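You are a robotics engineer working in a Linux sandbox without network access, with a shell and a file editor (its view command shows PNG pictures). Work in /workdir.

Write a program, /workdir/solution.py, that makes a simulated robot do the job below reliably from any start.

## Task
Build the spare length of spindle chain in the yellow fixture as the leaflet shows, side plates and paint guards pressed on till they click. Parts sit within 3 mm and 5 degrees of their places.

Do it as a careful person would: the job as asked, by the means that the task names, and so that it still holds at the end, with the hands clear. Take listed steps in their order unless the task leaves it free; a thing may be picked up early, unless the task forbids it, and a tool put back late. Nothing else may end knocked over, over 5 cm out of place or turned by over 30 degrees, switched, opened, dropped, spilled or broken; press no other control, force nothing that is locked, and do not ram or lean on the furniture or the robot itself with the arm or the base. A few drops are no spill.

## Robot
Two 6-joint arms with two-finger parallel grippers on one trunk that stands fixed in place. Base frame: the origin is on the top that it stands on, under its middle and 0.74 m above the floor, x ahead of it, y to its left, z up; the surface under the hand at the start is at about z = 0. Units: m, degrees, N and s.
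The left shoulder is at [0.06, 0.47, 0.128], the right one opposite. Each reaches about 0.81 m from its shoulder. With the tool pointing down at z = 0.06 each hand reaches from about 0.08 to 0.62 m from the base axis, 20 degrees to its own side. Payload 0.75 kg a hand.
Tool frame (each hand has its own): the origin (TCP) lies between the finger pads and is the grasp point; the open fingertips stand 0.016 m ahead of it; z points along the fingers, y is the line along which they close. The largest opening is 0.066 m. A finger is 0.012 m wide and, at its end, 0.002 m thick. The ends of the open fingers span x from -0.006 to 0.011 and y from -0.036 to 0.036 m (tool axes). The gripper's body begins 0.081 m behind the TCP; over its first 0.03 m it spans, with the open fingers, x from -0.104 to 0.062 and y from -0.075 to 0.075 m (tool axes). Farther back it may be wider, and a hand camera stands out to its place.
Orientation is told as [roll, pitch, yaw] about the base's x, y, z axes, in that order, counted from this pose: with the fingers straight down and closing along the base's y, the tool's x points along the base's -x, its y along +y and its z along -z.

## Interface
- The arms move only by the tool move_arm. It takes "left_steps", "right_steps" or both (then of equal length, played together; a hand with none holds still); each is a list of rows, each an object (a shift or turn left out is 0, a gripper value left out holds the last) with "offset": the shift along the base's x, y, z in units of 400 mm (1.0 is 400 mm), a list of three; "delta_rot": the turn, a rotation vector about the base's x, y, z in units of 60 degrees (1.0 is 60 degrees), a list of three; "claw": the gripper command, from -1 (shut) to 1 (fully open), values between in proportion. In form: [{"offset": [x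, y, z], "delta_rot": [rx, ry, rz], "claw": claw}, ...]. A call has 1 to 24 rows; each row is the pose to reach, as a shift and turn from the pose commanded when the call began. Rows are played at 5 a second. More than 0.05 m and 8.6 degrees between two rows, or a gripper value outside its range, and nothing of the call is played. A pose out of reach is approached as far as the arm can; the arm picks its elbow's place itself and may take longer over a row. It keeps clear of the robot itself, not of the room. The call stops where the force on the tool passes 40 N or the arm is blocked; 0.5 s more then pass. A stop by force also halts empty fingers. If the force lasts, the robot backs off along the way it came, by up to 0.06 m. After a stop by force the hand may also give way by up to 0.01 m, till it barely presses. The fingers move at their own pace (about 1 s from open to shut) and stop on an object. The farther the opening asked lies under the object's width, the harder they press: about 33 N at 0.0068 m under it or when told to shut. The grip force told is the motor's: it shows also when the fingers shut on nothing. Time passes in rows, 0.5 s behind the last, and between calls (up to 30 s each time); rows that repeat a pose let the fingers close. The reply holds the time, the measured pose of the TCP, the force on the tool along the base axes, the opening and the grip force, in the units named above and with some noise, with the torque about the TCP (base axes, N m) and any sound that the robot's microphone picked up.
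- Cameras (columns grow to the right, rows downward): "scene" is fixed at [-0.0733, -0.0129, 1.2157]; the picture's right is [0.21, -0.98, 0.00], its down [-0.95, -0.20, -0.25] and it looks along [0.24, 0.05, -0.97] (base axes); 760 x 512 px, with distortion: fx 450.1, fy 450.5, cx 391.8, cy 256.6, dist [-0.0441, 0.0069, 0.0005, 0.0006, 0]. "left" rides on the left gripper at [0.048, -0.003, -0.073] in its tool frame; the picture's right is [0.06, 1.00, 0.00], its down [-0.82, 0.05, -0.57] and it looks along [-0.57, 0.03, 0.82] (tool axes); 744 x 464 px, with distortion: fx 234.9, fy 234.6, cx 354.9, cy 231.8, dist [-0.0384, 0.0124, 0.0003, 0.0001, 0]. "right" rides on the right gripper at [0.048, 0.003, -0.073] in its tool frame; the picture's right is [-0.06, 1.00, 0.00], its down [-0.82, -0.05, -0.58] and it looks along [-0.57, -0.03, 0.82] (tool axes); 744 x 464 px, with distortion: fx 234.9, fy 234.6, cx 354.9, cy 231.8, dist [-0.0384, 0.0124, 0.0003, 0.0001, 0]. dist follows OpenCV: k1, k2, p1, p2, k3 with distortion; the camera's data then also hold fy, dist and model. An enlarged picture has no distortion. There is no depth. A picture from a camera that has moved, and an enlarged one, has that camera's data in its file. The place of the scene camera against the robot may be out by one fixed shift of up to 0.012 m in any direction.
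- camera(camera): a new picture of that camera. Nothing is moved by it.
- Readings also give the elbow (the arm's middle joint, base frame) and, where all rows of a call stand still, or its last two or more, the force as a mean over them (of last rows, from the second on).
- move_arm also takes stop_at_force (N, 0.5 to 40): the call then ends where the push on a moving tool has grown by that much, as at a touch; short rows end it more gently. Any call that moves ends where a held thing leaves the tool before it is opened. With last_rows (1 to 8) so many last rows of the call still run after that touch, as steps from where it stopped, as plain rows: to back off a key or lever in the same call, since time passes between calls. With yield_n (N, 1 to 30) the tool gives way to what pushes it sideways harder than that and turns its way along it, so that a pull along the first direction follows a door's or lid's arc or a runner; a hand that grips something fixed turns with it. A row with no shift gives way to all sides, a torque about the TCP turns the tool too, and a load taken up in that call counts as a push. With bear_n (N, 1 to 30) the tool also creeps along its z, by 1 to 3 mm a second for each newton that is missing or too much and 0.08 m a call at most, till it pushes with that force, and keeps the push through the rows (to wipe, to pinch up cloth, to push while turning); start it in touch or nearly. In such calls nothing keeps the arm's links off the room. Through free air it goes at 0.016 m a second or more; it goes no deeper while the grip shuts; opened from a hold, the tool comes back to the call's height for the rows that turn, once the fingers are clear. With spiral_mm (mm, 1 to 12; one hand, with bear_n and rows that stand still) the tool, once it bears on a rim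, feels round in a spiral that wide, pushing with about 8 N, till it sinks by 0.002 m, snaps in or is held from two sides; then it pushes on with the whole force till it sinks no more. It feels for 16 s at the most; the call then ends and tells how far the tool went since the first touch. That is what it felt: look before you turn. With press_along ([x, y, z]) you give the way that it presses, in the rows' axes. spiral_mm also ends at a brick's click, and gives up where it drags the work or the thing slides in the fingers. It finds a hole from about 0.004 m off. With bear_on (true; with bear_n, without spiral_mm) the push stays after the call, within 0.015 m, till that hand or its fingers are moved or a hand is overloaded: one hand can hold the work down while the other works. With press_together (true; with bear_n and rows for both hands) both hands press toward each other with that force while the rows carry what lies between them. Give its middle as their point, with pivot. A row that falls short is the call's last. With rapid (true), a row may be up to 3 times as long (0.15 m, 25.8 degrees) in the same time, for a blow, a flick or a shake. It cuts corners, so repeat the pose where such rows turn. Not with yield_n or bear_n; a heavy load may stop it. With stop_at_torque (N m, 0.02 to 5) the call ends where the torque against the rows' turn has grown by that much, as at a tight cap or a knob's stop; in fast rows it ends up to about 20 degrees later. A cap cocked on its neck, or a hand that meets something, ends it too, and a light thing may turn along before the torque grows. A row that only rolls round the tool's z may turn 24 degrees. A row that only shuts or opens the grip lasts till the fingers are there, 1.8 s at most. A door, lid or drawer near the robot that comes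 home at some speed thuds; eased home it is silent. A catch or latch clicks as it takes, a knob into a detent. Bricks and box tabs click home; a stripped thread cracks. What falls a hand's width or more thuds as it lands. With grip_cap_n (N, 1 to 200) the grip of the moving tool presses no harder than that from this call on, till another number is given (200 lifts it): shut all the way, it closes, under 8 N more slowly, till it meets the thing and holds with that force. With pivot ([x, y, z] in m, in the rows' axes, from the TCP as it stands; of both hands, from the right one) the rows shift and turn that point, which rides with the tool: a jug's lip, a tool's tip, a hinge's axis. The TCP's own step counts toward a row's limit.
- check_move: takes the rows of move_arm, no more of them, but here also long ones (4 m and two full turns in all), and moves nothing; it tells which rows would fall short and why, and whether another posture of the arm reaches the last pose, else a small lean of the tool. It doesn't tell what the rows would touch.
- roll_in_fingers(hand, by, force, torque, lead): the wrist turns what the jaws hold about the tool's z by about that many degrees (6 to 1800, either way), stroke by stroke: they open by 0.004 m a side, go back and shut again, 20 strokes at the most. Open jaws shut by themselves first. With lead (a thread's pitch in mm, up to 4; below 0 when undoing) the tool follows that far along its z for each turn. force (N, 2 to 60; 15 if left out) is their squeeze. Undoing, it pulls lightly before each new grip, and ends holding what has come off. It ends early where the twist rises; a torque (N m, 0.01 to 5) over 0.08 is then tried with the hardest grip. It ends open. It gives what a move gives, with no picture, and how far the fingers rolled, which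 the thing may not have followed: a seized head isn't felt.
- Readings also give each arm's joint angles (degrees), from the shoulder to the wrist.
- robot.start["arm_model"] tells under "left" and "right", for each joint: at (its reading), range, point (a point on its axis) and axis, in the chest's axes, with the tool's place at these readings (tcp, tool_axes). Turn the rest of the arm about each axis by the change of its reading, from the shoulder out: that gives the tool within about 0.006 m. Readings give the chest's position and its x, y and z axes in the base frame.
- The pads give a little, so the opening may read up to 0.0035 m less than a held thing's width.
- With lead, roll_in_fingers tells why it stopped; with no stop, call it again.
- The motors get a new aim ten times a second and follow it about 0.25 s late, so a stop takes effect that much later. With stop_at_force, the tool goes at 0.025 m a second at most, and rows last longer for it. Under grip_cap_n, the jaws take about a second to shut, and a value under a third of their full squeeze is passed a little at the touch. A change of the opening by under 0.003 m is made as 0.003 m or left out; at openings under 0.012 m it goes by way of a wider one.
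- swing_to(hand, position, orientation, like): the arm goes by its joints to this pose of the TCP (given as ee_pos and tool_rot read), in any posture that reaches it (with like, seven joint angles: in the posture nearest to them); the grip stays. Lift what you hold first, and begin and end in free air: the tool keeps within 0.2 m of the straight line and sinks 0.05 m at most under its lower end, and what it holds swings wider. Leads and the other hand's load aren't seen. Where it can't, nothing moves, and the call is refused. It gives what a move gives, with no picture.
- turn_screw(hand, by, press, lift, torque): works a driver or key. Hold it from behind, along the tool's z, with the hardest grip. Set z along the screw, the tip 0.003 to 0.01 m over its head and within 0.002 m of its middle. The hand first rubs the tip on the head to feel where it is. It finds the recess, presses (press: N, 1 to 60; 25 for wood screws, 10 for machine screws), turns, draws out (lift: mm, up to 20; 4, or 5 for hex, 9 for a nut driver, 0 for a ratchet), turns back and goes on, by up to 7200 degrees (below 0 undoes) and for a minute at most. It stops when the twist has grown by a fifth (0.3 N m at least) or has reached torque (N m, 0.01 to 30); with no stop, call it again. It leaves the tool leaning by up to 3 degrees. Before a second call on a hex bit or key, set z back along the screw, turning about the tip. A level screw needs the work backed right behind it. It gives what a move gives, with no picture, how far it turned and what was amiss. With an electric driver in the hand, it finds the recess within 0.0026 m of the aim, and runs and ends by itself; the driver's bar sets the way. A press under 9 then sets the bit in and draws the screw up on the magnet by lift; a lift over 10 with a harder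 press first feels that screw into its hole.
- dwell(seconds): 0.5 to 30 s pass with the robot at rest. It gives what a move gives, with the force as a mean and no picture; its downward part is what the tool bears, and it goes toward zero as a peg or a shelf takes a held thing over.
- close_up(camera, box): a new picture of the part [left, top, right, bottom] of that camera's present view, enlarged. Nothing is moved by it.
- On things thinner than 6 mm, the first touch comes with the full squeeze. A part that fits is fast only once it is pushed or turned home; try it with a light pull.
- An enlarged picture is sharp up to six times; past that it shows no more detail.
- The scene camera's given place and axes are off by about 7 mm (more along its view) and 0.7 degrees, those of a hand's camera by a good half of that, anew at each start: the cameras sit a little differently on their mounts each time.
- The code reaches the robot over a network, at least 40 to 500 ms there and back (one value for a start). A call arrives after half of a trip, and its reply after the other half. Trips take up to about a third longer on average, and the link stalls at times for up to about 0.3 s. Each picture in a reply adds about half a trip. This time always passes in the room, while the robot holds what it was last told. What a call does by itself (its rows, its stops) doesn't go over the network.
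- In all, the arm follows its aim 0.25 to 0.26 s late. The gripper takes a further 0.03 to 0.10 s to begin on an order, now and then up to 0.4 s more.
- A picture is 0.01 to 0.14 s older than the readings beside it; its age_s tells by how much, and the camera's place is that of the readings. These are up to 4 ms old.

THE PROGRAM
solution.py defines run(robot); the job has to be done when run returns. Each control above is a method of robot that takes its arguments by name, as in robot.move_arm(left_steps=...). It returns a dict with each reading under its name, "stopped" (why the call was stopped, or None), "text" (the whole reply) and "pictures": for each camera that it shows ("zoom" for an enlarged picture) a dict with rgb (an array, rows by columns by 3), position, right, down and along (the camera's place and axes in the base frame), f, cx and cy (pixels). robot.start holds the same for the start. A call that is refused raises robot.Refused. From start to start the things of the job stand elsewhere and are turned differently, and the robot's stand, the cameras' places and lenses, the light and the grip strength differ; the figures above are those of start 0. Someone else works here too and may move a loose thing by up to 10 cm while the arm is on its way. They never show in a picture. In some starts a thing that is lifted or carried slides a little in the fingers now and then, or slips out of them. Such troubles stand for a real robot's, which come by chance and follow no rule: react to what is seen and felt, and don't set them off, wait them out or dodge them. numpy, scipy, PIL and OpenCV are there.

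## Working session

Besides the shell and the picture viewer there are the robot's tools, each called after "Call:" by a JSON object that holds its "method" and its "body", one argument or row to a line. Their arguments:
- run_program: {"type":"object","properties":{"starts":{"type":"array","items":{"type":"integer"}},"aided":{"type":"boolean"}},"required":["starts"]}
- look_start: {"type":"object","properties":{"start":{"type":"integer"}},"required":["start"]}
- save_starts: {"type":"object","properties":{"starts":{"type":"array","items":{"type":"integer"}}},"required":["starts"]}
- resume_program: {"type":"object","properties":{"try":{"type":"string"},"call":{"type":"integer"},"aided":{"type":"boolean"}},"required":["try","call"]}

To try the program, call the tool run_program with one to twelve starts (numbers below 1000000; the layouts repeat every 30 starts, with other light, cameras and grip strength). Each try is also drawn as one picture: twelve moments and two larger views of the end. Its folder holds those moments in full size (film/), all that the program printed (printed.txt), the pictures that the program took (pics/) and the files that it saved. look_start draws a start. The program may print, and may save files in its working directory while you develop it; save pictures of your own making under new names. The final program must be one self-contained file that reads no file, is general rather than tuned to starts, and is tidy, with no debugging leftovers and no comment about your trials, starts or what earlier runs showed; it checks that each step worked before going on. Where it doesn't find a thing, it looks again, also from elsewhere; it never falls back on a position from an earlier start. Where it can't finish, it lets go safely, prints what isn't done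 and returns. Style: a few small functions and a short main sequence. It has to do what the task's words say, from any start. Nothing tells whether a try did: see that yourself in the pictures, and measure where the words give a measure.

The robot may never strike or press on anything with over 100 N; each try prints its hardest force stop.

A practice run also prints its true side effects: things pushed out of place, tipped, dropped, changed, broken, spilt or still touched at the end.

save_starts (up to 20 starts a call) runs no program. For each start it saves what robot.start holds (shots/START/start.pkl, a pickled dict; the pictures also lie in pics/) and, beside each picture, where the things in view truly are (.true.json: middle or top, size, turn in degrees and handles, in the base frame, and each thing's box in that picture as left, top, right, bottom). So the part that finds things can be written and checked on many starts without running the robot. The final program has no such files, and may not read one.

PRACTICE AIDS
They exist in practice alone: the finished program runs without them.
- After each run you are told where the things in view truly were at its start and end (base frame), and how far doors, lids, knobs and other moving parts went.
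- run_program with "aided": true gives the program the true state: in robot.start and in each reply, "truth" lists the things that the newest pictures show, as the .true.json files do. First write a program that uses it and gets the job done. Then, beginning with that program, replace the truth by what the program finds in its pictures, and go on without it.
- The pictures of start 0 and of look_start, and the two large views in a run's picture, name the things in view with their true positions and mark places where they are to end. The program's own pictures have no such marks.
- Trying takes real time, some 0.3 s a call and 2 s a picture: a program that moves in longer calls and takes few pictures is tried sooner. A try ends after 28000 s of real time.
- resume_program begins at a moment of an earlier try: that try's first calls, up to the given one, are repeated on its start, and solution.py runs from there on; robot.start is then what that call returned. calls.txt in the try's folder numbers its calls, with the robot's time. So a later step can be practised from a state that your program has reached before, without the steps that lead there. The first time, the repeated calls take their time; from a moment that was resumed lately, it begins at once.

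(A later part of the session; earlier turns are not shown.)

```bash
cd /workdir && cat src/a_geo.py src/b_kin.py src/b_parts.py
```

```text
"""Builds the spare length of spindle chain in the yellow fixture.

Parts are found by laying models of them on the hand cameras' pictures. The same pictures
show how far each arm's readings are out. Every part is looked at before it is taken,
measured in the fingers before it is set in, and checked when it sits."""
from collections import namedtuple
from copy import copy
from functools import cached_property
from itertools import islice, product

import cv2
import numpy as np
from scipy.ndimage import gaussian_filter1d
from scipy.spatial import ConvexHull
from scipy.spatial.transform import Rotation
from scipy.special import expit

MM, DEG = 0.001, np.pi / 180
X, Y, Z = np.eye(3)
inv, norm = np.linalg.inv, np.linalg.norm


class Trouble(Exception):
    """A step did not work out."""


# ---------------------------------------------------------------- poses and shapes

def pose(place=(0, 0, 0), turn=(0, 0, 0)):
    """4x4 poses from places and rotation vectors, one or many."""
    R = Rotation.from_rotvec(np.reshape(turn, (-1, 3))).as_matrix().reshape(np.shape(turn) + (3,))
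    T = np.zeros(np.broadcast_shapes(R.shape[:-2], np.shape(place)[:-1]) + (4, 4))
    T[..., :3, :3], T[..., :3, 3], T[..., 3, 3] = R, place, 1
    return T


def twist(T):
    """Places and rotation vectors of poses, six numbers each."""
    turn = Rotation.from_matrix(T[..., :3, :3].reshape(-1, 3, 3)).as_rotvec()
    return np.concatenate([T[..., :3, 3], turn.reshape(T.shape[:-2] + (3,))], -1)


def apply(T, points):
    return np.asarray(points) @ T[:3, :3].T + T[:3, 3]


def raised(T, height):
    return pose(np.multiply.outer(height, Z)) @ T


def levelled(T):
    """The pose on the table that is nearest to T."""
    return pose(T[:3, 3] * (1, 1, 0), np.arctan2(T[1, 0], T[0, 0]) * Z)


def unit(v):
    return v / (norm(v, axis=-1, keepdims=True) + 1e-12)


def spins(count, whole=360):
    return pose(turn=np.outer(np.arange(count) * whole / count * DEG, Z))


# How a surface differs from its surroundings in log red, green and blue.
DARK, LIGHT, YELLOW, GREY, CHROME = (-.3, -1.8, 1.2), (1.5, -.8, .2), (.6, .4, -1), (0.1, -0.1, 0.1), (0, 0, 0)


class Solid:
    """A convex piece of a thing, given by points in mm; without a tone it only hides what is behind it."""

    def __init__(self, points, tone=None):
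        self.points = np.asarray(points, float) * MM
        hull = ConvexHull(self.points)
        self.tone, self.faces = tone, hull.equations
        self.planes = np.unique(hull.equations.round(7), axis=0)
        face, corner = np.nonzero(hull.neighbors > np.arange(len(hull.simplices))[:, None])
        self.sides = np.c_[face, hull.neighbors[face, corner]]
        self.ends = self.points[np.c_[hull.simplices[face, (corner + 1) % 3], hull.simplices[face, (corner + 2) % 3]]]
        self.middle = self.points.mean(0)
        self.radius = norm(self.points - self.middle, axis=1).max()

    def at(self, T):
        return Solid(apply(T, self.points) / MM, self.tone)

    def edges(self, eye):
        """End points of the edges that form the outline as seen from the eye."""
        return self.ends[(self.faces @ np.r_[eye, 1] > 0)[self.sides].sum(1) == 1]

    def met(self, points, eye, margin=0.0):
        """Where the rays from the eye enter the solid, as shares of the way to the points; infinite if they pass it."""
        share = np.full(len(points), np.inf)
        near = unit(points - eye) @ (self.middle - eye) > np.sqrt(max(0, norm(self.middle - eye) ** 2 - (self.radius + margin) ** 2))
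        if near.any():
            rise = (points[near] - eye) @ self.planes[:, :3].T
            t = (margin - self.planes @ np.r_[eye, 1]) / np.where(rise == 0, 1e-12, rise)
            enter, leave = np.where(rise < 0, t, 0).max(1), np.where(rise >= 0, t, np.inf).min(1)
            share[near] = np.where(enter <= leave, enter, np.inf)
        return share


def rings(profile, at=(0, 0)):
    """Points of a turned piece, from (radius, height) pairs."""
    return [(at[0] + r * np.cos(a), at[1] + r * np.sin(a), z) for r, z in profile for a in np.arange(24) * 15 * DEG]


def lathe(profile, tone, at=(0, 0)):
    return Solid(rings(profile, at), tone)


def disc(radius, height, tone, at=(0, 0)):
    return lathe([(radius, height + 0.04), (radius, height + 0.08)], tone, at)


def block(xs, ys, zs, tone, round_by=0.0):
    corners = np.array([(x, y, z) for x in xs for y in ys for z in zs], float)
    out = np.sign(corners - corners.mean(0))
    ways = unit(np.array([(i, j, k) for i in (0, 1) for j in (0, 1) for k in (0, 1)][1:], float))
    return Solid(np.concatenate([corners + round_by * out * (way - 1) for way in ways]), tone)


def link_plate(low, high, tone):
    def half(s):
        return rings([(8, low), (8, high)], (s * 17.5, 0)) + [(s * 5, y, z) for y in (-5.5, 5.5) for z in (low, high)]
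    return [Solid(half(-1), tone), Solid(half(1), tone), block((-5, 5), (-5.5, 5.5), (low, high), tone)]
from a_geo import *
# ---------------------------------------------------------------- the arm's build

UPPER, FORE, HAND, CRANK = 0.3059, 0.3, 0.2, 11.31 * DEG
OFFSETS = [(0, 0, 0), (0, 0, 0), (0.06, 0, 0.3), (0.2, 0, 0), (0.1, 0, 0), (0, 0, 0)]
AXES = np.array([Z, Y, Y, X, Y, X])
FLANGE = pose(HAND * X, 90 * DEG * Y)
DOWN = pose(turn=180 * DEG * Y)
MASSES = [(1, (0.02, 0, 0.2), 0.8), (2, (0.1, 0, 0), 0.32), (3, (0.05, 0, 0), 0.41), (4, (0.045, 0, 0.01), 0.12), (5, (0.11, 0, 0.015), 0.6)]
# How far each joint sags per newton metre, and how far friction holds it back, unloaded and per newton metre.
SAG = np.array([0, 0.175, 0.16, 0.55, 0.17, 0]) * DEG
FRICTION, GEARING = np.array([(0.26, 0.3, 0.44, 0.11, 0.15, 0.32), (0, 0.06, 0, 0, 0, 0)]) * DEG
# The torque with which each joint pulls toward its aim, per radian.
STIFFNESS = np.array([43, 265, 227, 10.4, 37.1, 10.4])


def chain(shoulder, q):
    """Poses of the six links and of the tool, for one set of joint angles or many."""
    links = [pose(shoulder)]
    for j in range(6):
        links.append(links[-1] @ pose(OFFSETS[j], q[..., j, None] * AXES[j]))
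    return links[1:] + [links[-1] @ FLANGE]


def joints_for(shoulder, T):
    """Joint angles for tool poses, with the elbow up and the wrist bent down; an all but straight arm where out of reach."""
    x, y, h = np.moveaxis(T[..., :3, 3] - HAND * T[..., :3, 2] - shoulder, -1, 0)
    waist, far = np.arctan2(y, x), np.sqrt(x * x + y * y + h * h).clip(0.05, UPPER + FORE - 1 * MM)
    lift = np.arctan2(np.hypot(x, y), h) - np.arccos((UPPER ** 2 + far ** 2 - FORE ** 2) / (2 * UPPER * far)) - CRANK
    bend = np.pi / 2 + CRANK - np.arccos((UPPER ** 2 + FORE ** 2 - far ** 2) / (2 * UPPER * FORE))
    W = pose(turn=-(lift + bend)[..., None] * Y) @ pose(turn=-waist[..., None] * Z) @ T @ inv(FLANGE)
    return np.stack([waist, lift, bend, np.arctan2(W[..., 1, 0], -W[..., 2, 0]), np.arccos(W[..., 0, 0].clip(-1, 1)),
                     np.arctan2(W[..., 0, 1], W[..., 0, 2])], -1)


def loads(q):
    """The torque of the arm's own weight on each joint."""
    links, torque = chain(np.zeros(3), q), np.zeros(q.shape)
    for k, middle, mass in MASSES:
        for j in range(1, k + 1):
            lever = (links[k] @ [*middle, 1] - links[j][..., 3])[..., :3]
            torque[..., j] += (np.cross(lever, -9.81 * mass * Z) * (links[j][..., :3, :3] @ AXES[j])).sum(-1)
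    return torque


def bend(q, push):
    """How far past q the joints must aim for the fingertips to push down with this force."""
    links = chain(np.zeros(3), q)
    tips = links[-1] @ [0, 0, 16 * MM, 1]
    torque = [(np.cross((tips - link[..., 3])[..., :3], -Z) * (link[..., :3, :3] @ axis)).sum(-1) for link, axis in zip(links, AXES)]
    return np.stack(torque, -1) * np.reshape(push, (-1, 1)) / STIFFNESS
from b_kin import *
# ---------------------------------------------------------------- the things of the job


def finger_solids(gap):
    """The fingers as the hand's camera sees them, in the tool's frame."""
    tip = [(x, y, 16) for x in (-3, 7) for y in (0, 1.6)]
    waist = [(-13.7, 2.9, -15), (12.8, 2.9, -15), (-13.7, 12, -15), (12.8, 16, -15)]
    root = [(-25, 4, -70), (-25, 24, -70), (18, 4, -70), (28, 5, -48), (28, 23, -48), (20, 24, -70)]
    return [Solid([(x, s * (gap / 2 / MM + y), z) for x, y, z in points], tone)
            for points, tone in ((tip + waist, DARK), (waist + root, None)) for s in (-1, 1)]


class Hold:
    """A way to hold a part.

    The fingers close on the contact point, which lies depth behind their tips, along the part's y turned
    by closing. tilt turns the tool about that line; a positive one brings the camera down. For a flat
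    part the tips sink farther, till they touch what it lies on."""

    def __init__(self, contact, closing, width, depth, tilt, cost, sink=0):
        self.contact, self.width, self.cost, self.sink = np.multiply(contact, MM), width * MM, cost, sink * MM
        self.opening = self.width + 9 * MM
        self.tool = pose(self.contact, np.multiply(closing, DEG)) @ pose(turn=-tilt * DEG * Y) @ DOWN @ pose((-2 * MM, 0, (depth - 16) * MM))


def grips(contact, closing, width, depth, tilts, cost=0.0, sink=0):
    """Holds with these tilts, of which the first is liked best."""
    return [Hold(contact, closing, width, depth, tilt, cost + ((tilt - tilts[0]) / 30) ** 2, sink) for tilt in tilts]


def presses(contact, closings, tilts):
    """Poses in which the lowest edge of the shut fingertips meets the contact point."""
    return np.array([Hold(contact, closing * Z, 0, 0, tilt, 0).tool @ pose(-4 * MM * np.sign(tilt) * X) for closing in closings for tilt in tilts])


class Kind:
    """A sort of thing.

    boxes stand for it in collision checks: middle, half sizes and rounding in mm. rests are the poses in
    which it can be on the table, the handiest first, and turns the moves that leave it looking the same. holds serve to set
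    it in, spare holds only to move it, and presses are poses of the shut fingers that click it home.
    rise is how far above a hold the fingers are clear of it."""

    def __init__(self, name, tone, solids, boxes, rests=(np.eye(4),), turns=spins(2), holds=(), spare=(), presses=None):
        self.name, self.tone, self.solids, self.boxes = name, tone, solids, np.array(boxes) * MM
        self.rests, self.turns, self.holds, self.spare, self.presses = rests, turns, list(holds), list(spare), presses
        self.shades = {DARK: (1, 0, 0), YELLOW: (0, 0, 1)}.get(tone, (0, 1, name in ('tray', 'leaflet')))
        self.points = np.concatenate([solid.points for solid in solids])
        self.middle = (self.points.min(0) + self.points.max(0)) / 2
        self.rise = 0.08 if self.points[:, 2].max() > 0.1 else 0.045


def lying(height, lean=0.0):
    """The rest of a part on its side, its foot's middle at the height and its top lower by the lean."""
    return pose(height * MM * Z, (90 + lean) * DEG * X)


def pin(u, top):
    return lathe([(3.5, 3.1), (3.5, top - 2.5), (2.25, top)], CHROME, (u, 0))


ENDS = (-17.5, 17.5)
PLATE_BOX = (0, 0, 1.5, 24, 6.5, 0, 1.5)
TILTS = (0, 10, -10, 20, -20, 30, -30, 40, -40, 50, -50, 60, -60)
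SPINDLE_TILTS, STEEP_TILTS = (20, 10, 0, 30), np.array([50, 60, 40, 70, 80, 90])

PIN_LINK = Kind(
    'pin link', DARK, link_plate(0, 3, DARK) + [pin(u, 46) for u in ENDS],
    [PLATE_BOX] + [(u, 0, 23, 0, 0, 19.5, 3.5) for u in ENDS], (np.eye(4), lying(8, 6)),
    holds=grips((0, 0, 16), 90 * Z, 42, 5, TILTS),
    spare=[hold for a in (0, 45, -45) for hold in grips((17.5, 0, 30), a * Z, 7, 6, TILTS, 1)]
    + [hold for tilts in ((57, 62, 52), (-48, -44)) for hold in grips((0, 0, 30), 90 * Z, 42, 0, tilts, 1, 4)]
    + [hold for u, width in ((0, 42), (17.5, 7)) for side in (96, -96)
       for hold in grips((u, 0, 22), 90 * Z, width, 2, np.add(TILTS[:7], side), 1 + u / 20, 4)])
ROLLER_LINK = Kind(
    'roller link', DARK, link_plate(0, 3, DARK) + link_plate(15, 18, DARK) + [block((-14, 14), (-5, 5), (3, 15), DARK)]
    + [lathe([(7.9, 3), (7.9, 15)], DARK, (u, 0)) for u in ENDS] + [disc(4.7, 18, CHROME, (u, 0)) for u in ENDS],
    [(0, 0, 9, 22, 4.5, 5.5, 3.5)], (np.eye(4), lying(8)), np.r_[spins(2), spins(2) @ pose(18 * MM * Z, np.pi * X)],
    holds=grips((0, 0, 16.5), 0 * Z, 11, 8, TILTS[:5]) + grips((0, 0, 12), 90 * Z, 51, 6, TILTS, 0.3),
    spare=[hold for a in (0, 22, -22) for hold in grips((17.5, 0, 12), a * Z, 16, 6, TILTS, 1)]
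    + [hold for tilts in ((50, 54, 46), (90, 80, 70)) for hold in grips((0, 0, 11), 90 * Z, 51, 3, tilts, 1, 2)]
    + [hold for u in (0, 17.5) for hold in grips((u, 0, 9), 90 * X, 18, 2, TILTS[:7], 1 + u / 20, 2)])
SIDE_PLATE = Kind(
    'side plate', YELLOW, link_plate(0, 3, YELLOW) + [disc(3.8, 3, GREY, (u, 0)) for u in ENDS], [PLATE_BOX], (np.eye(4), lying(8, -20)),
    holds=grips((0, 0, 1.5), 0 * Z, 11, 7, TILTS[:9]) + grips((0, 0, 1.5), 90 * Z, 51, 4, TILTS[:9], 1.5)
    + grips((0, 0, 1.5), 0 * Z, 11, -1, TILTS[:5], 2, 5) + grips((0, 0, 1.5), 90 * Z, 51, -1, TILTS[:5], 2.5, 5),
    spare=grips((0, 0, 1.5), 0 * Z, 11, -1, TILTS[5:9], 3, 5) + [Hold((17.5, 0, 1.5), a * Z, 16, -1, 0, 3, 5) for a in (0, 22, -22)]
    + [hold for z in (1.5, 4.5) for side in (70, -70) for hold in grips((0, 0, z), 90 * Z, 51, 1, np.add(TILTS[:5], side), 1 + z / 5, 2)],
    presses=presses((0, 0, 3), range(0, 180, 15), TILTS[:5]))
ON_END = [pose(26 * MM * Z, 103 * DEG * Y)]
BLACK_SPINDLE = Kind(
    'black spindle', DARK, [lathe(profile, DARK) for profile in ([(7, 0), (7, 22)], [(5.5, 22), (5.5, 117)], [(4, 117), (4, 131.3), (3, 133)])],
    [(0, 0, 11, 0, 0, 5, 7), (0, 0, 66, 0, 0, 62, 5.5)], (np.eye(4), lying(7, 0.9)), spins(24),
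    holds=grips((0, 0, 92), 0 * Z, 11, 8, SPINDLE_TILTS) + grips((0, 0, 107), 0 * Z, 11, 8, SPINDLE_TILTS, 0.7)
    + grips((0, 0, 72), 0 * Z, 11, 8, (40,), 2),
    spare=[hold for side in (1, -1) for hold in grips((0, 0, 72), 0 * Z, 11, 3, side * STEEP_TILTS, 1, 3)])
SILVER_SPINDLE = Kind(
    'silver spindle', CHROME,
    [lathe([(r, a), (r, b)], CHROME) for r, a, b in ((7, 0, 22), (5.5, 22, 33), (9.5, 33, 53), (5.5, 53, 125), (3.5, 125, 157))],
    [(0, 0, 11, 0, 0, 5, 7), (0, 0, 43, 0, 0, 3, 9.7), (0, 0, 78, 0, 0, 75, 5.5)], (np.eye(4), lying(12.3, 3.1)), spins(24),
    holds=grips((0, 0, 100), 0 * Z, 11, 8, SPINDLE_TILTS) + grips((0, 0, 115), 0 * Z, 11, 8, SPINDLE_TILTS, 0.7)
    + grips((0, 0, 72), 0 * Z, 11, 8, (40,), 2),
    spare=[hold for side in (1, -1) for hold in grips((0, 0, 72), 0 * Z, 11, 3, side * STEEP_TILTS, 1, 3)])
GUARD = Kind(
    'paint guard', LIGHT, [lathe([(9.3, 0), (10, 0.7), (10, 22), (7, 25)], LIGHT), lathe([(7, 25), (6, 41), (5, 42)], LIGHT)],
    [(0, 0, 11, 0, 0, 3, 10.3), (0, 0, 32, 0, 0, 4, 7)], (lying(10), np.eye(4)), spins(24),
    holds=grips((0, 0, 14), 0 * Z, 20, 7, (50, 45, 55, 40, 60, 30, 70)) + grips((0, 0, 14), 0 * Z, 20, 7, (-45, -40, -50, -35), 1),
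    spare=[hold for z, width, cost in ((13, 20, 0), (4, 20, 0.6), (33, 13, 0.9)) for side in (90, -90)
           for hold in grips((0, 0, z), 0 * Z, width, 5, np.add(TILTS, side), cost)]
    + [Hold((x, 0, 21), side * X, 42, 3, 0, 1 + abs(x) / 4) for x in (0, 4, -4) for side in (90, -90)],
    presses=presses((0, 0, 42), [0], TILTS[:7]))
SPINDLES = (BLACK_SPINDLE, SILVER_SPINDLE)

# A step of the leaflet, in mm: the places along the fixture, the height of the part's foot there, how far
# it slides down, how closely it must be aimed, how high it may stay when let go, and by how many degrees it may lean.
Step = namedtuple('Step', 'kind places height entry aim proud lean')
BLACK_PLACES = (-17.5, 17.5, -87.5, 87.5)
LEAFLET_STEPS = [Step(PIN_LINK, (0, -70, 70), 12, 6, 0.45, 1.6, 2.2), Step(ROLLER_LINK, (-35, 35, -105, 105), 15, 43, 0.7, 4, 7),
                 Step(SIDE_PLATE, (0, -70, 70), 33, 25, 0.7, 5, 5), Step(SILVER_SPINDLE, (-52.5, 52.5), 36, 22, 0.8, 5, 5),
                 Step(BLACK_SPINDLE, BLACK_PLACES, 36, 22, 0.8, 5, 5), Step(GUARD, BLACK_PLACES, 154, 15, 1.0, 6, 7)]
NEEDED = {step.kind: len(step.places) for step in LEAFLET_STEPS}

FIXTURE = Kind(
    'fixture', YELLOW, [block((-149.3, 149.3), (-29.9, 29.9), (0, 12), YELLOW, 2)]
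    + [block((-132.5, 132.5), (s * 8.4, s * 12.9), (10, 18), YELLOW, 1.2) for s in (-1, 1)]
    + [block((s * a, s * b), (-8.25, 8.25), (14.95, 15), GREY) for s in (-1, 1) for a, b in ((25.8, 44.2), (95.8, 132.5))]
    + [disc(4.55, 14, GREY, (u, v)) for u in (-139.4, 139.4) for v in (-20.9, 20.9)] + [pin(u, 36.2) for u in (-122.5, 122.5)],
    [(0, 0, 6, 148, 28.5, 4.5, 1.5), (0, 0, 15, 131, 12, 1.5, 1.5)] + [(u, 0, 25, 0, 0, 8, 3.5) for u in (-122.5, 122.5)])
RACK_PEGS, TRAY_ROWS = np.arange(-125, 126, 50), (-46, 0, 46)
RACK = Kind('rack', LIGHT, [block((-149, 149), (-24.6, 24.6), (0, 10), LIGHT, 1.5)],
            [(0, 0, 5, 148, 24, 4, 1)] + [(u, 0, 20, 0, 0, 10, 3.5) for u in RACK_PEGS])
TRAY = Kind('tray', LIGHT, [block((-34, 34), (-62, 62), (0, 10), LIGHT, 1.5)]
            + [lathe([(6, 10), (6, 20)], None, (u, v)) for u in ENDS for v in TRAY_ROWS],
            [(0, 0, 5, 33, 61, 4, 1)] + [(u, v, 15, 0, 0, 4, 6) for u in ENDS for v in TRAY_ROWS])
LEAFLET = Kind('leaflet', LIGHT, [Solid([(x + d, y, z) for x, z in ((0, 3), (149, 260)) for y in (-210, 210) for d in (0, 2)], LIGHT)],
               [(50 + 0.577 * z, 0, z / 2 + 8, 50, 212, z / 2 + 8, 1) for z in range(0, 250, 20)], turns=spins(1))
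STANDS = (RACK, TRAY, LEAFLET)
```

```bash
cd /workdir && cat src/d_hand.py src/e_plan.py src/f_cell.py
```

```text
from c_see import *
# ---------------------------------------------------------------- moving an arm

OPEN = 0.066
# Expected errors of an arm: joint zeros, give per newton metre, the camera's place and turn on its mount.
ARM_SPREAD = np.r_[np.array([1.5, 1.5, 1.5, 4, 4, 4]) * DEG, np.array([1e-3, .15, .2, 1, 1, 1e-3]) * DEG, [0.1 * MM] * 3, [0.4 * DEG] * 3]


class Hand:
    """One arm. Poses and joint angles are true ones unless they are called read or aimed."""

    def __init__(self, robot, side):
        self.robot, self.side = robot, side
        self.shoulder = np.array([0.06, 0.47 if side == 'left' else -0.47, 0.128])
        self.errors, self.shift, self.lag = np.zeros(18), np.zeros(3), np.zeros(6)
        self.held, self.in_hand, self.aim, self.clicked = None, None, None, False
        self.note(robot.start)
        self.told_mount = inv(chain(self.shoulder, self.read)[-1]) @ camera_pose(robot.start['pictures'][side])
        self.wide = View(robot.start['pictures'][side], self)

    def note(self, reply):
        turn = Rotation.from_euler('xyz', reply[self.side + '_tool_rot'], degrees=True).as_rotvec()
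        self.read = joints_for(self.shoulder, pose(reply[self.side + '_ee_pos'], turn) @ DOWN)
        self.gap, self.reply = reply[self.side + '_finger_gap'], reply
        self.clicked |= any(sound in str(reply.get('heard')) for sound in ('snap', 'click'))

    def true(self, read, errors=None):
        errors = self.errors if errors is None else errors
        return read + errors[..., :6] + errors[..., 6:12] * loads(read)

    def mount(self, errors=None):
        """The camera in the tool's frame; its errors turn it about the fingertips, which it is set by."""
        errors = self.errors if errors is None else errors
        tips = pose(16 * MM * Z)
        return tips @ pose(self.shift + errors[..., 12:15], errors[..., 15:]) @ inv(tips) @ self.told_mount

    def camera(self, read, errors=None):
        return chain(self.shoulder, self.true(read, errors))[-1] @ self.mount(errors)

    def tool(self):
        return chain(self.shoulder, self.true(self.read))[-1]

    def joints(self):
        return self.true(self.read)

    def play(self, path, gap=None, **options):
        """Follows rows of joint angles, aiming past sag and friction."""
        reads, ways = path + path - self.true(path), [np.zeros(6)]
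        reads += path - self.true(reads)
        for step in np.diff(reads, axis=0, prepend=[self.read]):
            ways.append((ways[-1] + step / (0.05 * DEG)).clip(-1, 1))
        self.follow(reads - SAG * loads(reads) + (FRICTION + GEARING * abs(loads(reads))) * ways[1:] - self.lag, gap, **options)

    def follow(self, aims, gap=None, **options):
        """Sends rows of aimed joint angles. A stop is trouble unless one was asked for."""
        while len(aims):
            if self.aim is None:
                self.sync()
            batch, aims = np.split(spaced(self.shoulder, np.r_[[self.aim], aims]), [24])
            base = chain(self.shoulder, self.aim)[-1]
            self.send([{'offset': list((T[:3, 3] - base[:3, 3]) / 0.4), 'delta_rot': list(twist(T @ inv(base))[3:] / (60 * DEG)), **claw(gap)}
                       for T in chain(self.shoulder, batch)[-1]], batch[-1], **options)
            if self.reply['stopped']:
                if options:
                    return
                raise Trouble(f"the {self.side} arm stopped: {self.reply['stopped']}")

    def send(self, rows, aim, **options):
        """Plays rows that end at the aim; if they stop or fall short, it is no longer known."""
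        self.note(self.robot.move_arm(**{self.side + '_steps': rows}, **options))
        self.aim = None if self.reply['stopped'] or 'out of reach' in self.reply['text'] else aim

    def feel_in(self):
        """Bears down lightly and feels round for the way in."""
        self.send([{}] * 3, None, bear_n=5, press_along=[0, 0, -1], spiral_mm=2.5)

    def force(self):  #DEV
        return np.array(self.reply[self.side + '_ft_force'])  #DEV

    def sync(self):
        """Makes sure of the pose that rows count from, by naming it outright."""
        aim = self.read - SAG * loads(self.read)
        T = chain(self.shoulder, aim)[-1]
        turn = Rotation.from_matrix((T @ inv(DOWN))[:3, :3]).as_euler('xyz', degrees=True)
        self.note(self.robot.swing_to(hand=self.side, position=list(T[:3, 3]), orientation=list(turn)))
        self.aim = aim

    def line(self, goal, pace=0.02, **options):
        """Moves the tool straight to the goal, by about pace a row at most."""
        start = self.tool()
        step = twist(inv(start) @ goal)
        share = eased(max(norm(step[:3]) / pace, norm(step[3:]) / (5 * DEG)))[:, None]
        self.play(joints_for(self.shoulder, start @ pose(share * step[:3], share * step[3:])), **options)

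    def lift(self, height, pace=0.012, **options):
        self.line(raised(self.tool(), height), pace, **options)

    def part(self):
        """The pose of what the fingers hold."""
        return self.tool() @ self.in_hand

    def miss(self, goal, point):
        """How far a point of the tool's frame is from where the goal puts it."""
        return apply(self.tool(), point) - apply(goal, point)

    def settle(self, goal, point=np.zeros(3), within=1 * MM):
        """Comes down on the goal, the same way each time, till a point of the tool's frame is near enough."""
        q = joints_for(self.shoulder, goal)
        back = joints_for(self.shoulder, raised(goal, 8 * MM)) - q
        back = np.copysign(np.maximum(abs(back), 0.35 * DEG), back)
        for k in range(10):
            self.play(q + np.outer([1, 1, 1, 0.6, 0.3, 0.1, 0, 0, 0], back))
            note('  settle', miss=self.miss(goal, point) * 1000, q=(self.joints() - q) / DEG * 10)  #DEV
            if norm(self.miss(goal, point) * (1, 1, 0.3)) < within * (1 + k / 16):
                break
            self.lag = (self.lag + max(0.3, 0.8 - 0.2 * k) * (self.joints() - q)).clip(-2 * DEG, 2 * DEG)

    def set_gap(self, gap):
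        """Opens or shuts the fingers while the arm stands."""
        self.send([claw(gap)], self.aim)

    def look(self, points=None):
        """A picture, enlarged about the points if some are given."""
        if points is None:
            return View(self.robot.camera(camera=self.side)['pictures'][self.side], self)
        pixels = self.wide.project(apply(inv(self.camera(self.read)), points))
        low, high = pixels.min(0).clip(0, self.wide.size), pixels.max(0).clip(0, self.wide.size)
        half = self.wide.size * np.clip(((high - low) / self.wide.size).max(), 0.2, 0.8) / 2
        middle = np.clip((low + high) / 2, half, self.wide.size - half)
        return View(self.robot.close_up(camera=self.side, box=[*(middle - half), *(middle + half)])['pictures']['zoom'], self, True)


def claw(gap):
    return {} if gap is None else {'claw': float(np.clip(2 * gap / OPEN - 1, -1, 1))}


def eased(rows):
    """Shares of a way for a move of so many full rows, with a soft start and a softer end."""
    for n in range(1, 200):
        speeds = np.minimum(1, np.minimum((np.arange(n) + 1) / 2, ((n - np.arange(n)) / 3.5) ** 1.5))
        if speeds.sum() >= rows:
            break
    return np.cumsum(speeds) / speeds.sum()


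def strides(shoulder, path):
    """The steps along a path of joint angles, in units of the longest row."""
    T = chain(shoulder, path)[-1]
    steps = twist(inv(T[:-1]) @ T[1:])
    return np.maximum(norm(steps[:, :3], axis=1) / 0.048, norm(steps[:, 3:], axis=1) / (8.3 * DEG))


def spaced(shoulder, path):
    """The path after its first row, with rows put in where a step is too long."""
    while (steps := strides(shoulder, path)).max() >= 1:
        path = np.concatenate([path[:1]] + [np.linspace(a, b, int(n) + 2)[1:] for a, b, n in zip(path, path[1:], steps)])
    return path[1:]
from d_hand import *
# ---------------------------------------------------------------- keeping clear

LOWEST = np.array([-170, -60, -58, -110, 12, -172]) * DEG
HIGHEST = np.array([170, 68, 75, 110, 120, 172]) * DEG
RANDOM = np.random.default_rng(0)


def patch(a, b, c, d, across, along):
    """Balls (x, y, z, radius) that fill the patch between the rows a-b and c-d, given in mm."""
    return np.linspace(np.linspace(a, b, across), np.linspace(c, d, across), along).reshape(-1, 4) * MM


def row(a, b, count):
    return np.linspace(a, b, count) * MM


FINGER_BALLS = np.r_[patch((-2, .8, 14.7, 1.3), (6, .8, 14.7, 1.3), (-8, 8, -15, 6), (7, 9.5, -15, 7), 3, 7),
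                     patch((-11, 10, -27, 8), (11, 11, -27, 9), (-17, 13, -60, 12), (19, 13, -52, 13), 3, 3)]
BODY_BALLS = np.r_[patch((-10, -60, -94, 25), (10, -60, -94, 25), (-10, 60, -94, 25), (10, 60, -94, 25), 2, 6),
                   row((52, 0, -79, 18), (30, 0, -95, 16), 2), row((-88, 0, -113, 35), (0, 0, -130, 33), 3)]
WRIST_BALLS = row((0, 0, -165, 32), (0, 0, -200, 34), 2)
FOREARM_BALLS = row((0, 0, 0, 42), (240, 0, 0, 32), 6)
UPPER_BALLS = row((0, 0, 150, 32), (0, 0, 300, 38), 4)

TOP = [(np.eye(4), np.array([(300, 0, -101, 900, 1200, 100, 1)]) * MM)]
# The wall to the left, the feet of the arms and the camera's pole.
ROOM = [(np.eye(4), np.array([(300, 671, 400, 900, 100, 500, 1), (0, 0, 20, 0, 0, 45, 52)]
                             + [(60, y, 0, 0, 0, 80, 75) for y in (-470, 470)]
                             + [(60, y, -60, 0, 0, 0, 125) for y in (-470, 470)]) * MM),
        (pose(0.08 * Z, -17 * DEG * Y), np.array([(0, 0, 250, 0, 0, 250, 38)]) * MM)]
# What may stand on the table before it has been looked at.
UNSEEN = [(np.eye(4), np.array([(300, 0, 0, 400, 900, 100, 1), (550, 0, 0, 200, 900, 175, 1)]) * MM),
          (pose(0.45 * X), LEAFLET.boxes * (1, 1, 1, 1, 5, 1, 1))]


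class Obstacles:
    """Rounded boxes, from pairs of a pose and the boxes in it."""

    def __init__(self, groups):
        backs = np.concatenate([inv(T @ pose(boxes[:, :3])) for T, boxes in groups])
        sizes = np.concatenate([boxes[:, 3:] for _, boxes in groups]).astype(np.float32)
        self.backs, self.half, self.rounding = backs[:, :3].transpose(1, 2, 0).astype(np.float32), sizes[:, :3].T, sizes[:, 3]

    def distance(self, points):
        points = np.concatenate([points, np.ones_like(points[..., :1])], -1).astype(np.float32)
        squares = sum(np.maximum(abs(points @ self.backs[k]) - self.half[k], 0) ** 2 for k in range(3))
        return (np.sqrt(squares) - self.rounding).min(-1)

    def room(self, balls):
        return (self.distance(balls[..., :3]) - balls[..., 3]).min(-1)


def arm_boxes(hand):
    links = chain(hand.shoulder, hand.joints())
    return [(links[k], np.array(boxes) * MM) for k, boxes in
            ((1, [(0, 0, 150, 0, 0, 150, 45)]), (2, [(150, 0, 0, 150, 0, 0, 45)]), (6, [(-20, 0, -90, 60, 45, 80, 35)]))]


def balls_of(kind, T):
    """Balls that fill a thing's boxes at the pose T."""
    balls = []
    for box in kind.boxes:
        radius = max(box[6], 3 * MM)
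        ticks = [np.linspace(c - h, c + h, int(np.ceil(1.3 * h / radius)) + 1) for c, h in zip(box[:3], box[3:6])]
        balls += [(*apply(T, point), radius) for point in np.stack(np.meshgrid(*ticks), -1).reshape(-1, 3)]
    return np.array(balls)


def clearance(hand, obstacles, q, gap, load=np.zeros((0, 4))):
    """The least distance of arm, hand and load from the obstacles and from one another, for each row of q."""
    links, finger = chain(hand.shoulder, q), FINGER_BALLS + (0, gap / 2, 0, 0)
    groups = [(6, BODY_BALLS), (2, FOREARM_BALLS), (1, UPPER_BALLS), (6, np.r_[WRIST_BALLS, finger, finger * (1, -1, 1, 1), load])]
    places = [(links[k][:, None, :3, :3] @ balls[:, :3, None])[..., 0] + links[k][:, None, :3, 3] for k, balls in groups]
    outer = obstacles.distance(np.concatenate(places, 1)) - np.concatenate([balls[:, 3] for _, balls in groups])
    own = norm(places[0][:, :, None] - places[1][:, None], axis=3) - BODY_BALLS[:, 3, None] - FOREARM_BALLS[:, 3]
    return np.minimum(outer.min(1), own.min((1, 2)) + 0.01)


def hidden(hand, obstacles, tool, point):
    """Whether something stands in the camera's line of sight to the point, or close behind it."""
    eye = apply(tool, hand.mount()[:3, 3])
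    line = point + np.outer(np.r_[-0.7:-0.2:0.04, 0.25:1:0.06], point - eye)
    return bool((obstacles.distance(line) < 2 * MM)[line[:, 2] > 0.07].any())


def strain(q):
    """How awkward postures are, a nearly straight arm most of all; infinite outside the range that is used."""
    room = np.minimum(q - LOWEST, HIGHEST - q)
    return np.where((room > 0).all(-1), np.exp(-room.clip(0) / (12 * DEG)) @ (0.6, 0.6, 3, 0.6, 0.6, 0.6), np.inf)


def find_path(hand, obstacles, goal, gap, load):
    """Rows of joint angles on a smooth, clear curve from where the arm is to the goal."""
    start = hand.joints()

    def curve(bend):
        return lambda t: start + np.outer(t, goal - start) + 3 * np.outer(t * (1 - t) ** 2, bend[0]) + 3 * np.outer(t * t * (1 - t), bend[1])

    ends = clearance(hand, obstacles, np.array([start, goal]), gap, load) - 0.002
    for margin, size in product((0.012, 0.008, 0.004), np.linspace(0, 1, 300)):
        bend = [0.9 * size ** 0.6 * RANDOM.normal((0, -.35, -.25, 0, .4, 0), (.3, .4, .45, .5, .45, .8))
                + sign * (goal - start) / 3 * RANDOM.choice([0, 1]) for sign in (-1, 1)]
        path = curve(bend)
        q = path(np.linspace(0, 1, 20))
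        if size and ((q < np.minimum(LOWEST, start) - 2 * DEG) | (q > np.maximum(HIGHEST, start) + 2 * DEG)).any():
            continue
        for count in (12, int(strides(hand.shoulder, q).sum() * 8) + 12):
            t = np.linspace(0, 1, count)
            gone = np.r_[0, np.cumsum(strides(hand.shoulder, path(t)))] * 0.048
            needed = margin * np.minimum(1, np.minimum(ends[0] / margin + 12 * gone, ends[1] / margin + 12 * (gone[-1] - gone)))
            if (clearance(hand, obstacles, path(t), gap, load) < needed).any():
                break
        else:
            return path(np.interp(eased(gone[-1] / 0.044) * gone[-1], gone, t))
    raise Trouble(f'no clear way for the {hand.side} arm')
from e_plan import *
# ---------------------------------------------------------------- the work place

# Tool places, turns about the vertical and tilts from which the table is looked over; the first is the arm's rest.
VIEWPOINTS = {'left': [((0.31, 0.38, 0.26), 0, 0), ((0.26, 0.14, 0.25), 0, -12), ((0.20, 0.20, 0.25), 180, 5), ((0.27, 0.15, 0.21), -90, 10),
                       ((0.37, 0.22, 0.25), 0, 0), ((0.26, 0.22, 0.24), 80, -15)],
              'right': [((0.30, -0.47, 0.26), 0, 0), ((0.27, -0.10, 0.25), 0, -12), ((0.20, -0.12, 0.25), 180, 5), ((0.27, -0.13, 0.21), 90, 10),
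                        ((0.40, -0.12, 0.26), 0, 12)]}
SIGHTING_FLOOR = np.diag(np.square([0.3 * MM] * 3 + [0.1 * DEG] * 3))


def tool_pose(place, yaw, tilt):
    return pose(place, yaw * DEG * Z) @ pose(turn=-tilt * DEG * Y) @ DOWN


class Thing:
    """seat is a part's pose on the fixture once it has been set in; it is loose till nothing more is to be done to it."""

    def __init__(self, kind, T):
        self.kind, self.pose, self.seat, self.loose = kind, T, None, True

    def middle(self):
        return apply(self.pose, self.kind.middle)


class Cell:
    """The robot and what is known of the things around it.

    vacated lists the kinds and poses of parts that are gone from there; upset tells where one of a kind was last lost.
    first_views and first_things keep the first look over the table, to tell later what has changed.
    doubt grows while a step keeps failing, and lets chance into the choice of a way."""

    def __init__(self, robot):
        self.hands = [Hand(robot, side) for side in ('left', 'right')]
        self.fixture, self.things, self.sightings, self.fences, self.border = None, [], [], [], None
        self.vacated, self.upset, self.first_views, self.first_things, self.doubt = [], {}, [], [], 0.0

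    def other(self, hand):
        return self.hands[hand is self.hands[0]]

    def all(self, kind):
        return [thing for thing in self.things if thing.kind is kind]

    def free(self, kind):
        return [thing for thing in self.all(kind) if thing.seat is None]

    def next_parts(self, kind):
        """The parts to choose from; one that lies astray on the fixture comes first."""
        astray = [thing for thing in self.free(kind) if (abs(apply(inv(self.fixture.pose), thing.middle())[:2]) < (0.15, 0.03)).all()]
        return astray or self.free(kind)

    def seated(self):
        return [thing for thing in self.things if thing.seat is not None]

    def missing(self):
        return [kind for kind in NEEDED if len(self.all(kind)) < NEEDED[kind]]

    def lose(self, thing):
        self.things.remove(thing)
        self.upset[thing.kind] = thing.middle()

    def seats(self, step):
        """The poses that a step of the leaflet has still to fill."""
        taken = [thing.seat[0, 3] for thing in self.all(step.kind) if thing.seat is not None]
        return [self.fixture.pose @ pose((u * MM, 0, step.height * MM)) for u in step.places if all(abs(u * MM - t) > 0.01 for t in taken)]

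    def cover(self):
        """The tall things, which may hide others."""
        return [(thing.kind.solids, thing.pose) for thing in self.things if thing.kind in SPINDLES]

    def standing(self, without=()):
        """The boxes of all that stands on the table."""
        return ROOM + self.fences + [(thing.pose, thing.kind.boxes) for thing in self.things if thing not in without]

    def obstacles(self, hand, without=None, arms=True):
        unseen = [] if all(self.all(kind) for kind in STANDS) else UNSEEN
        return Obstacles(TOP + self.standing((without, hand.held)) + unseen + (arm_boxes(self.other(hand)) if arms else []))

    def move(self, hand, goal, gap=None):
        """Takes the tool to the goal on a clear way, the other arm having gone to its rest."""
        self.rest(self.other(hand))
        self.travel(hand, goal, gap)

    def resting(self, hand):
        return norm(hand.miss(tool_pose(*VIEWPOINTS[hand.side][0]), np.zeros(3))) < 0.05

    def rest(self, hand):
        if not self.resting(hand):
            self.travel(hand, tool_pose(*VIEWPOINTS[hand.side][0]))

    def travel(self, hand, goal, gap=None):
        hand.lag = np.zeros(6)
        slid = [hand.in_hand, hand.in_hand @ pose(-0.015 * Z)] if hand.held else []
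        load = np.concatenate([np.zeros((0, 4))] + [balls_of(hand.held.kind, T) for T in slid])
        hand.play(find_path(hand, self.obstacles(hand), joints_for(hand.shoulder, goal), max(hand.gap, gap or 0), load), gap)

    def sight(self, view, T, weight):
        """Notes where a view shows the fixture."""
        self.sightings.append((view.hand, view.joints, inv(view.camera()) @ T, inv(inv(weight + 1e-3 * np.eye(6)) + SIGHTING_FLOOR)))

    def calibrate(self, rounds=3):
        """Finds the arms' errors and the fixture's place that explain all sightings best."""
        x = np.r_[twist(self.fixture.pose)[[0, 1, 5]], self.hands[0].errors, self.hands[1].errors]
        prior = np.diag(np.r_[0.0, 0, 0, ARM_SPREAD ** -2, ARM_SPREAD ** -2])
        for _ in range(rounds):
            trials = x + 1e-6 * np.eye(len(x) + 1, len(x), -1)
            fixtures, A, b = pose(trials[:, :3] * (1, 1, 0), trials[:, :3] * Z), prior.copy(), -prior @ x
            for hand, read, seen, weight in self.sightings:
                errors = np.split(trials[:, 3:], 2, axis=1)[self.hands.index(hand)]
                misses = twist(inv(hand.camera(read, errors) @ seen) @ fixtures)
                J, W = (misses[1:] - misses[0]).T * 1e6, weight / (1 + misses[0] @ weight @ misses[0] / 12)
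                A, b = A + J.T @ W @ J, b - J.T @ W @ misses[0]
            x = x + np.linalg.solve(A, b)
        self.fixture.pose = pose(x[:3] * (1, 1, 0), x[:3] * Z)
        self.hands[0].errors, self.hands[1].errors = np.split(x[3:], 2)
        for thing in self.seated():
            thing.pose = self.fixture.pose @ thing.seat


def find_fingertips(hand):
    """Sets where the camera sits on the hand from a picture of the open fingers, if that shows them well."""
    view = hand.look(apply(hand.tool(), np.array([(0, -58, 16), (0, 58, 16), (25, 0, 16), (-15, 0, 0)]) * MM))
    fingers, view.fingers, tool = view.fingers, [], view.camera() @ inv(hand.mount())
    guesses = [tool @ pose((x * MM, y * MM, 0)) for x, y in product((0, -7, 7, -14, 14), repeat=2)]
    T, score, _ = best_fit([view], fingers, guesses, [4 * MM] * 3 + [1e-4] * 3, np.array([8, 5, 3, 1]) * MM)
    note('fingertips', hand.side, score, (inv(tool) @ T)[:3, 3] / MM)  #DEV
    if score > 0.42:
        hand.shift = -(inv(tool) @ T)[:3, 3]
```

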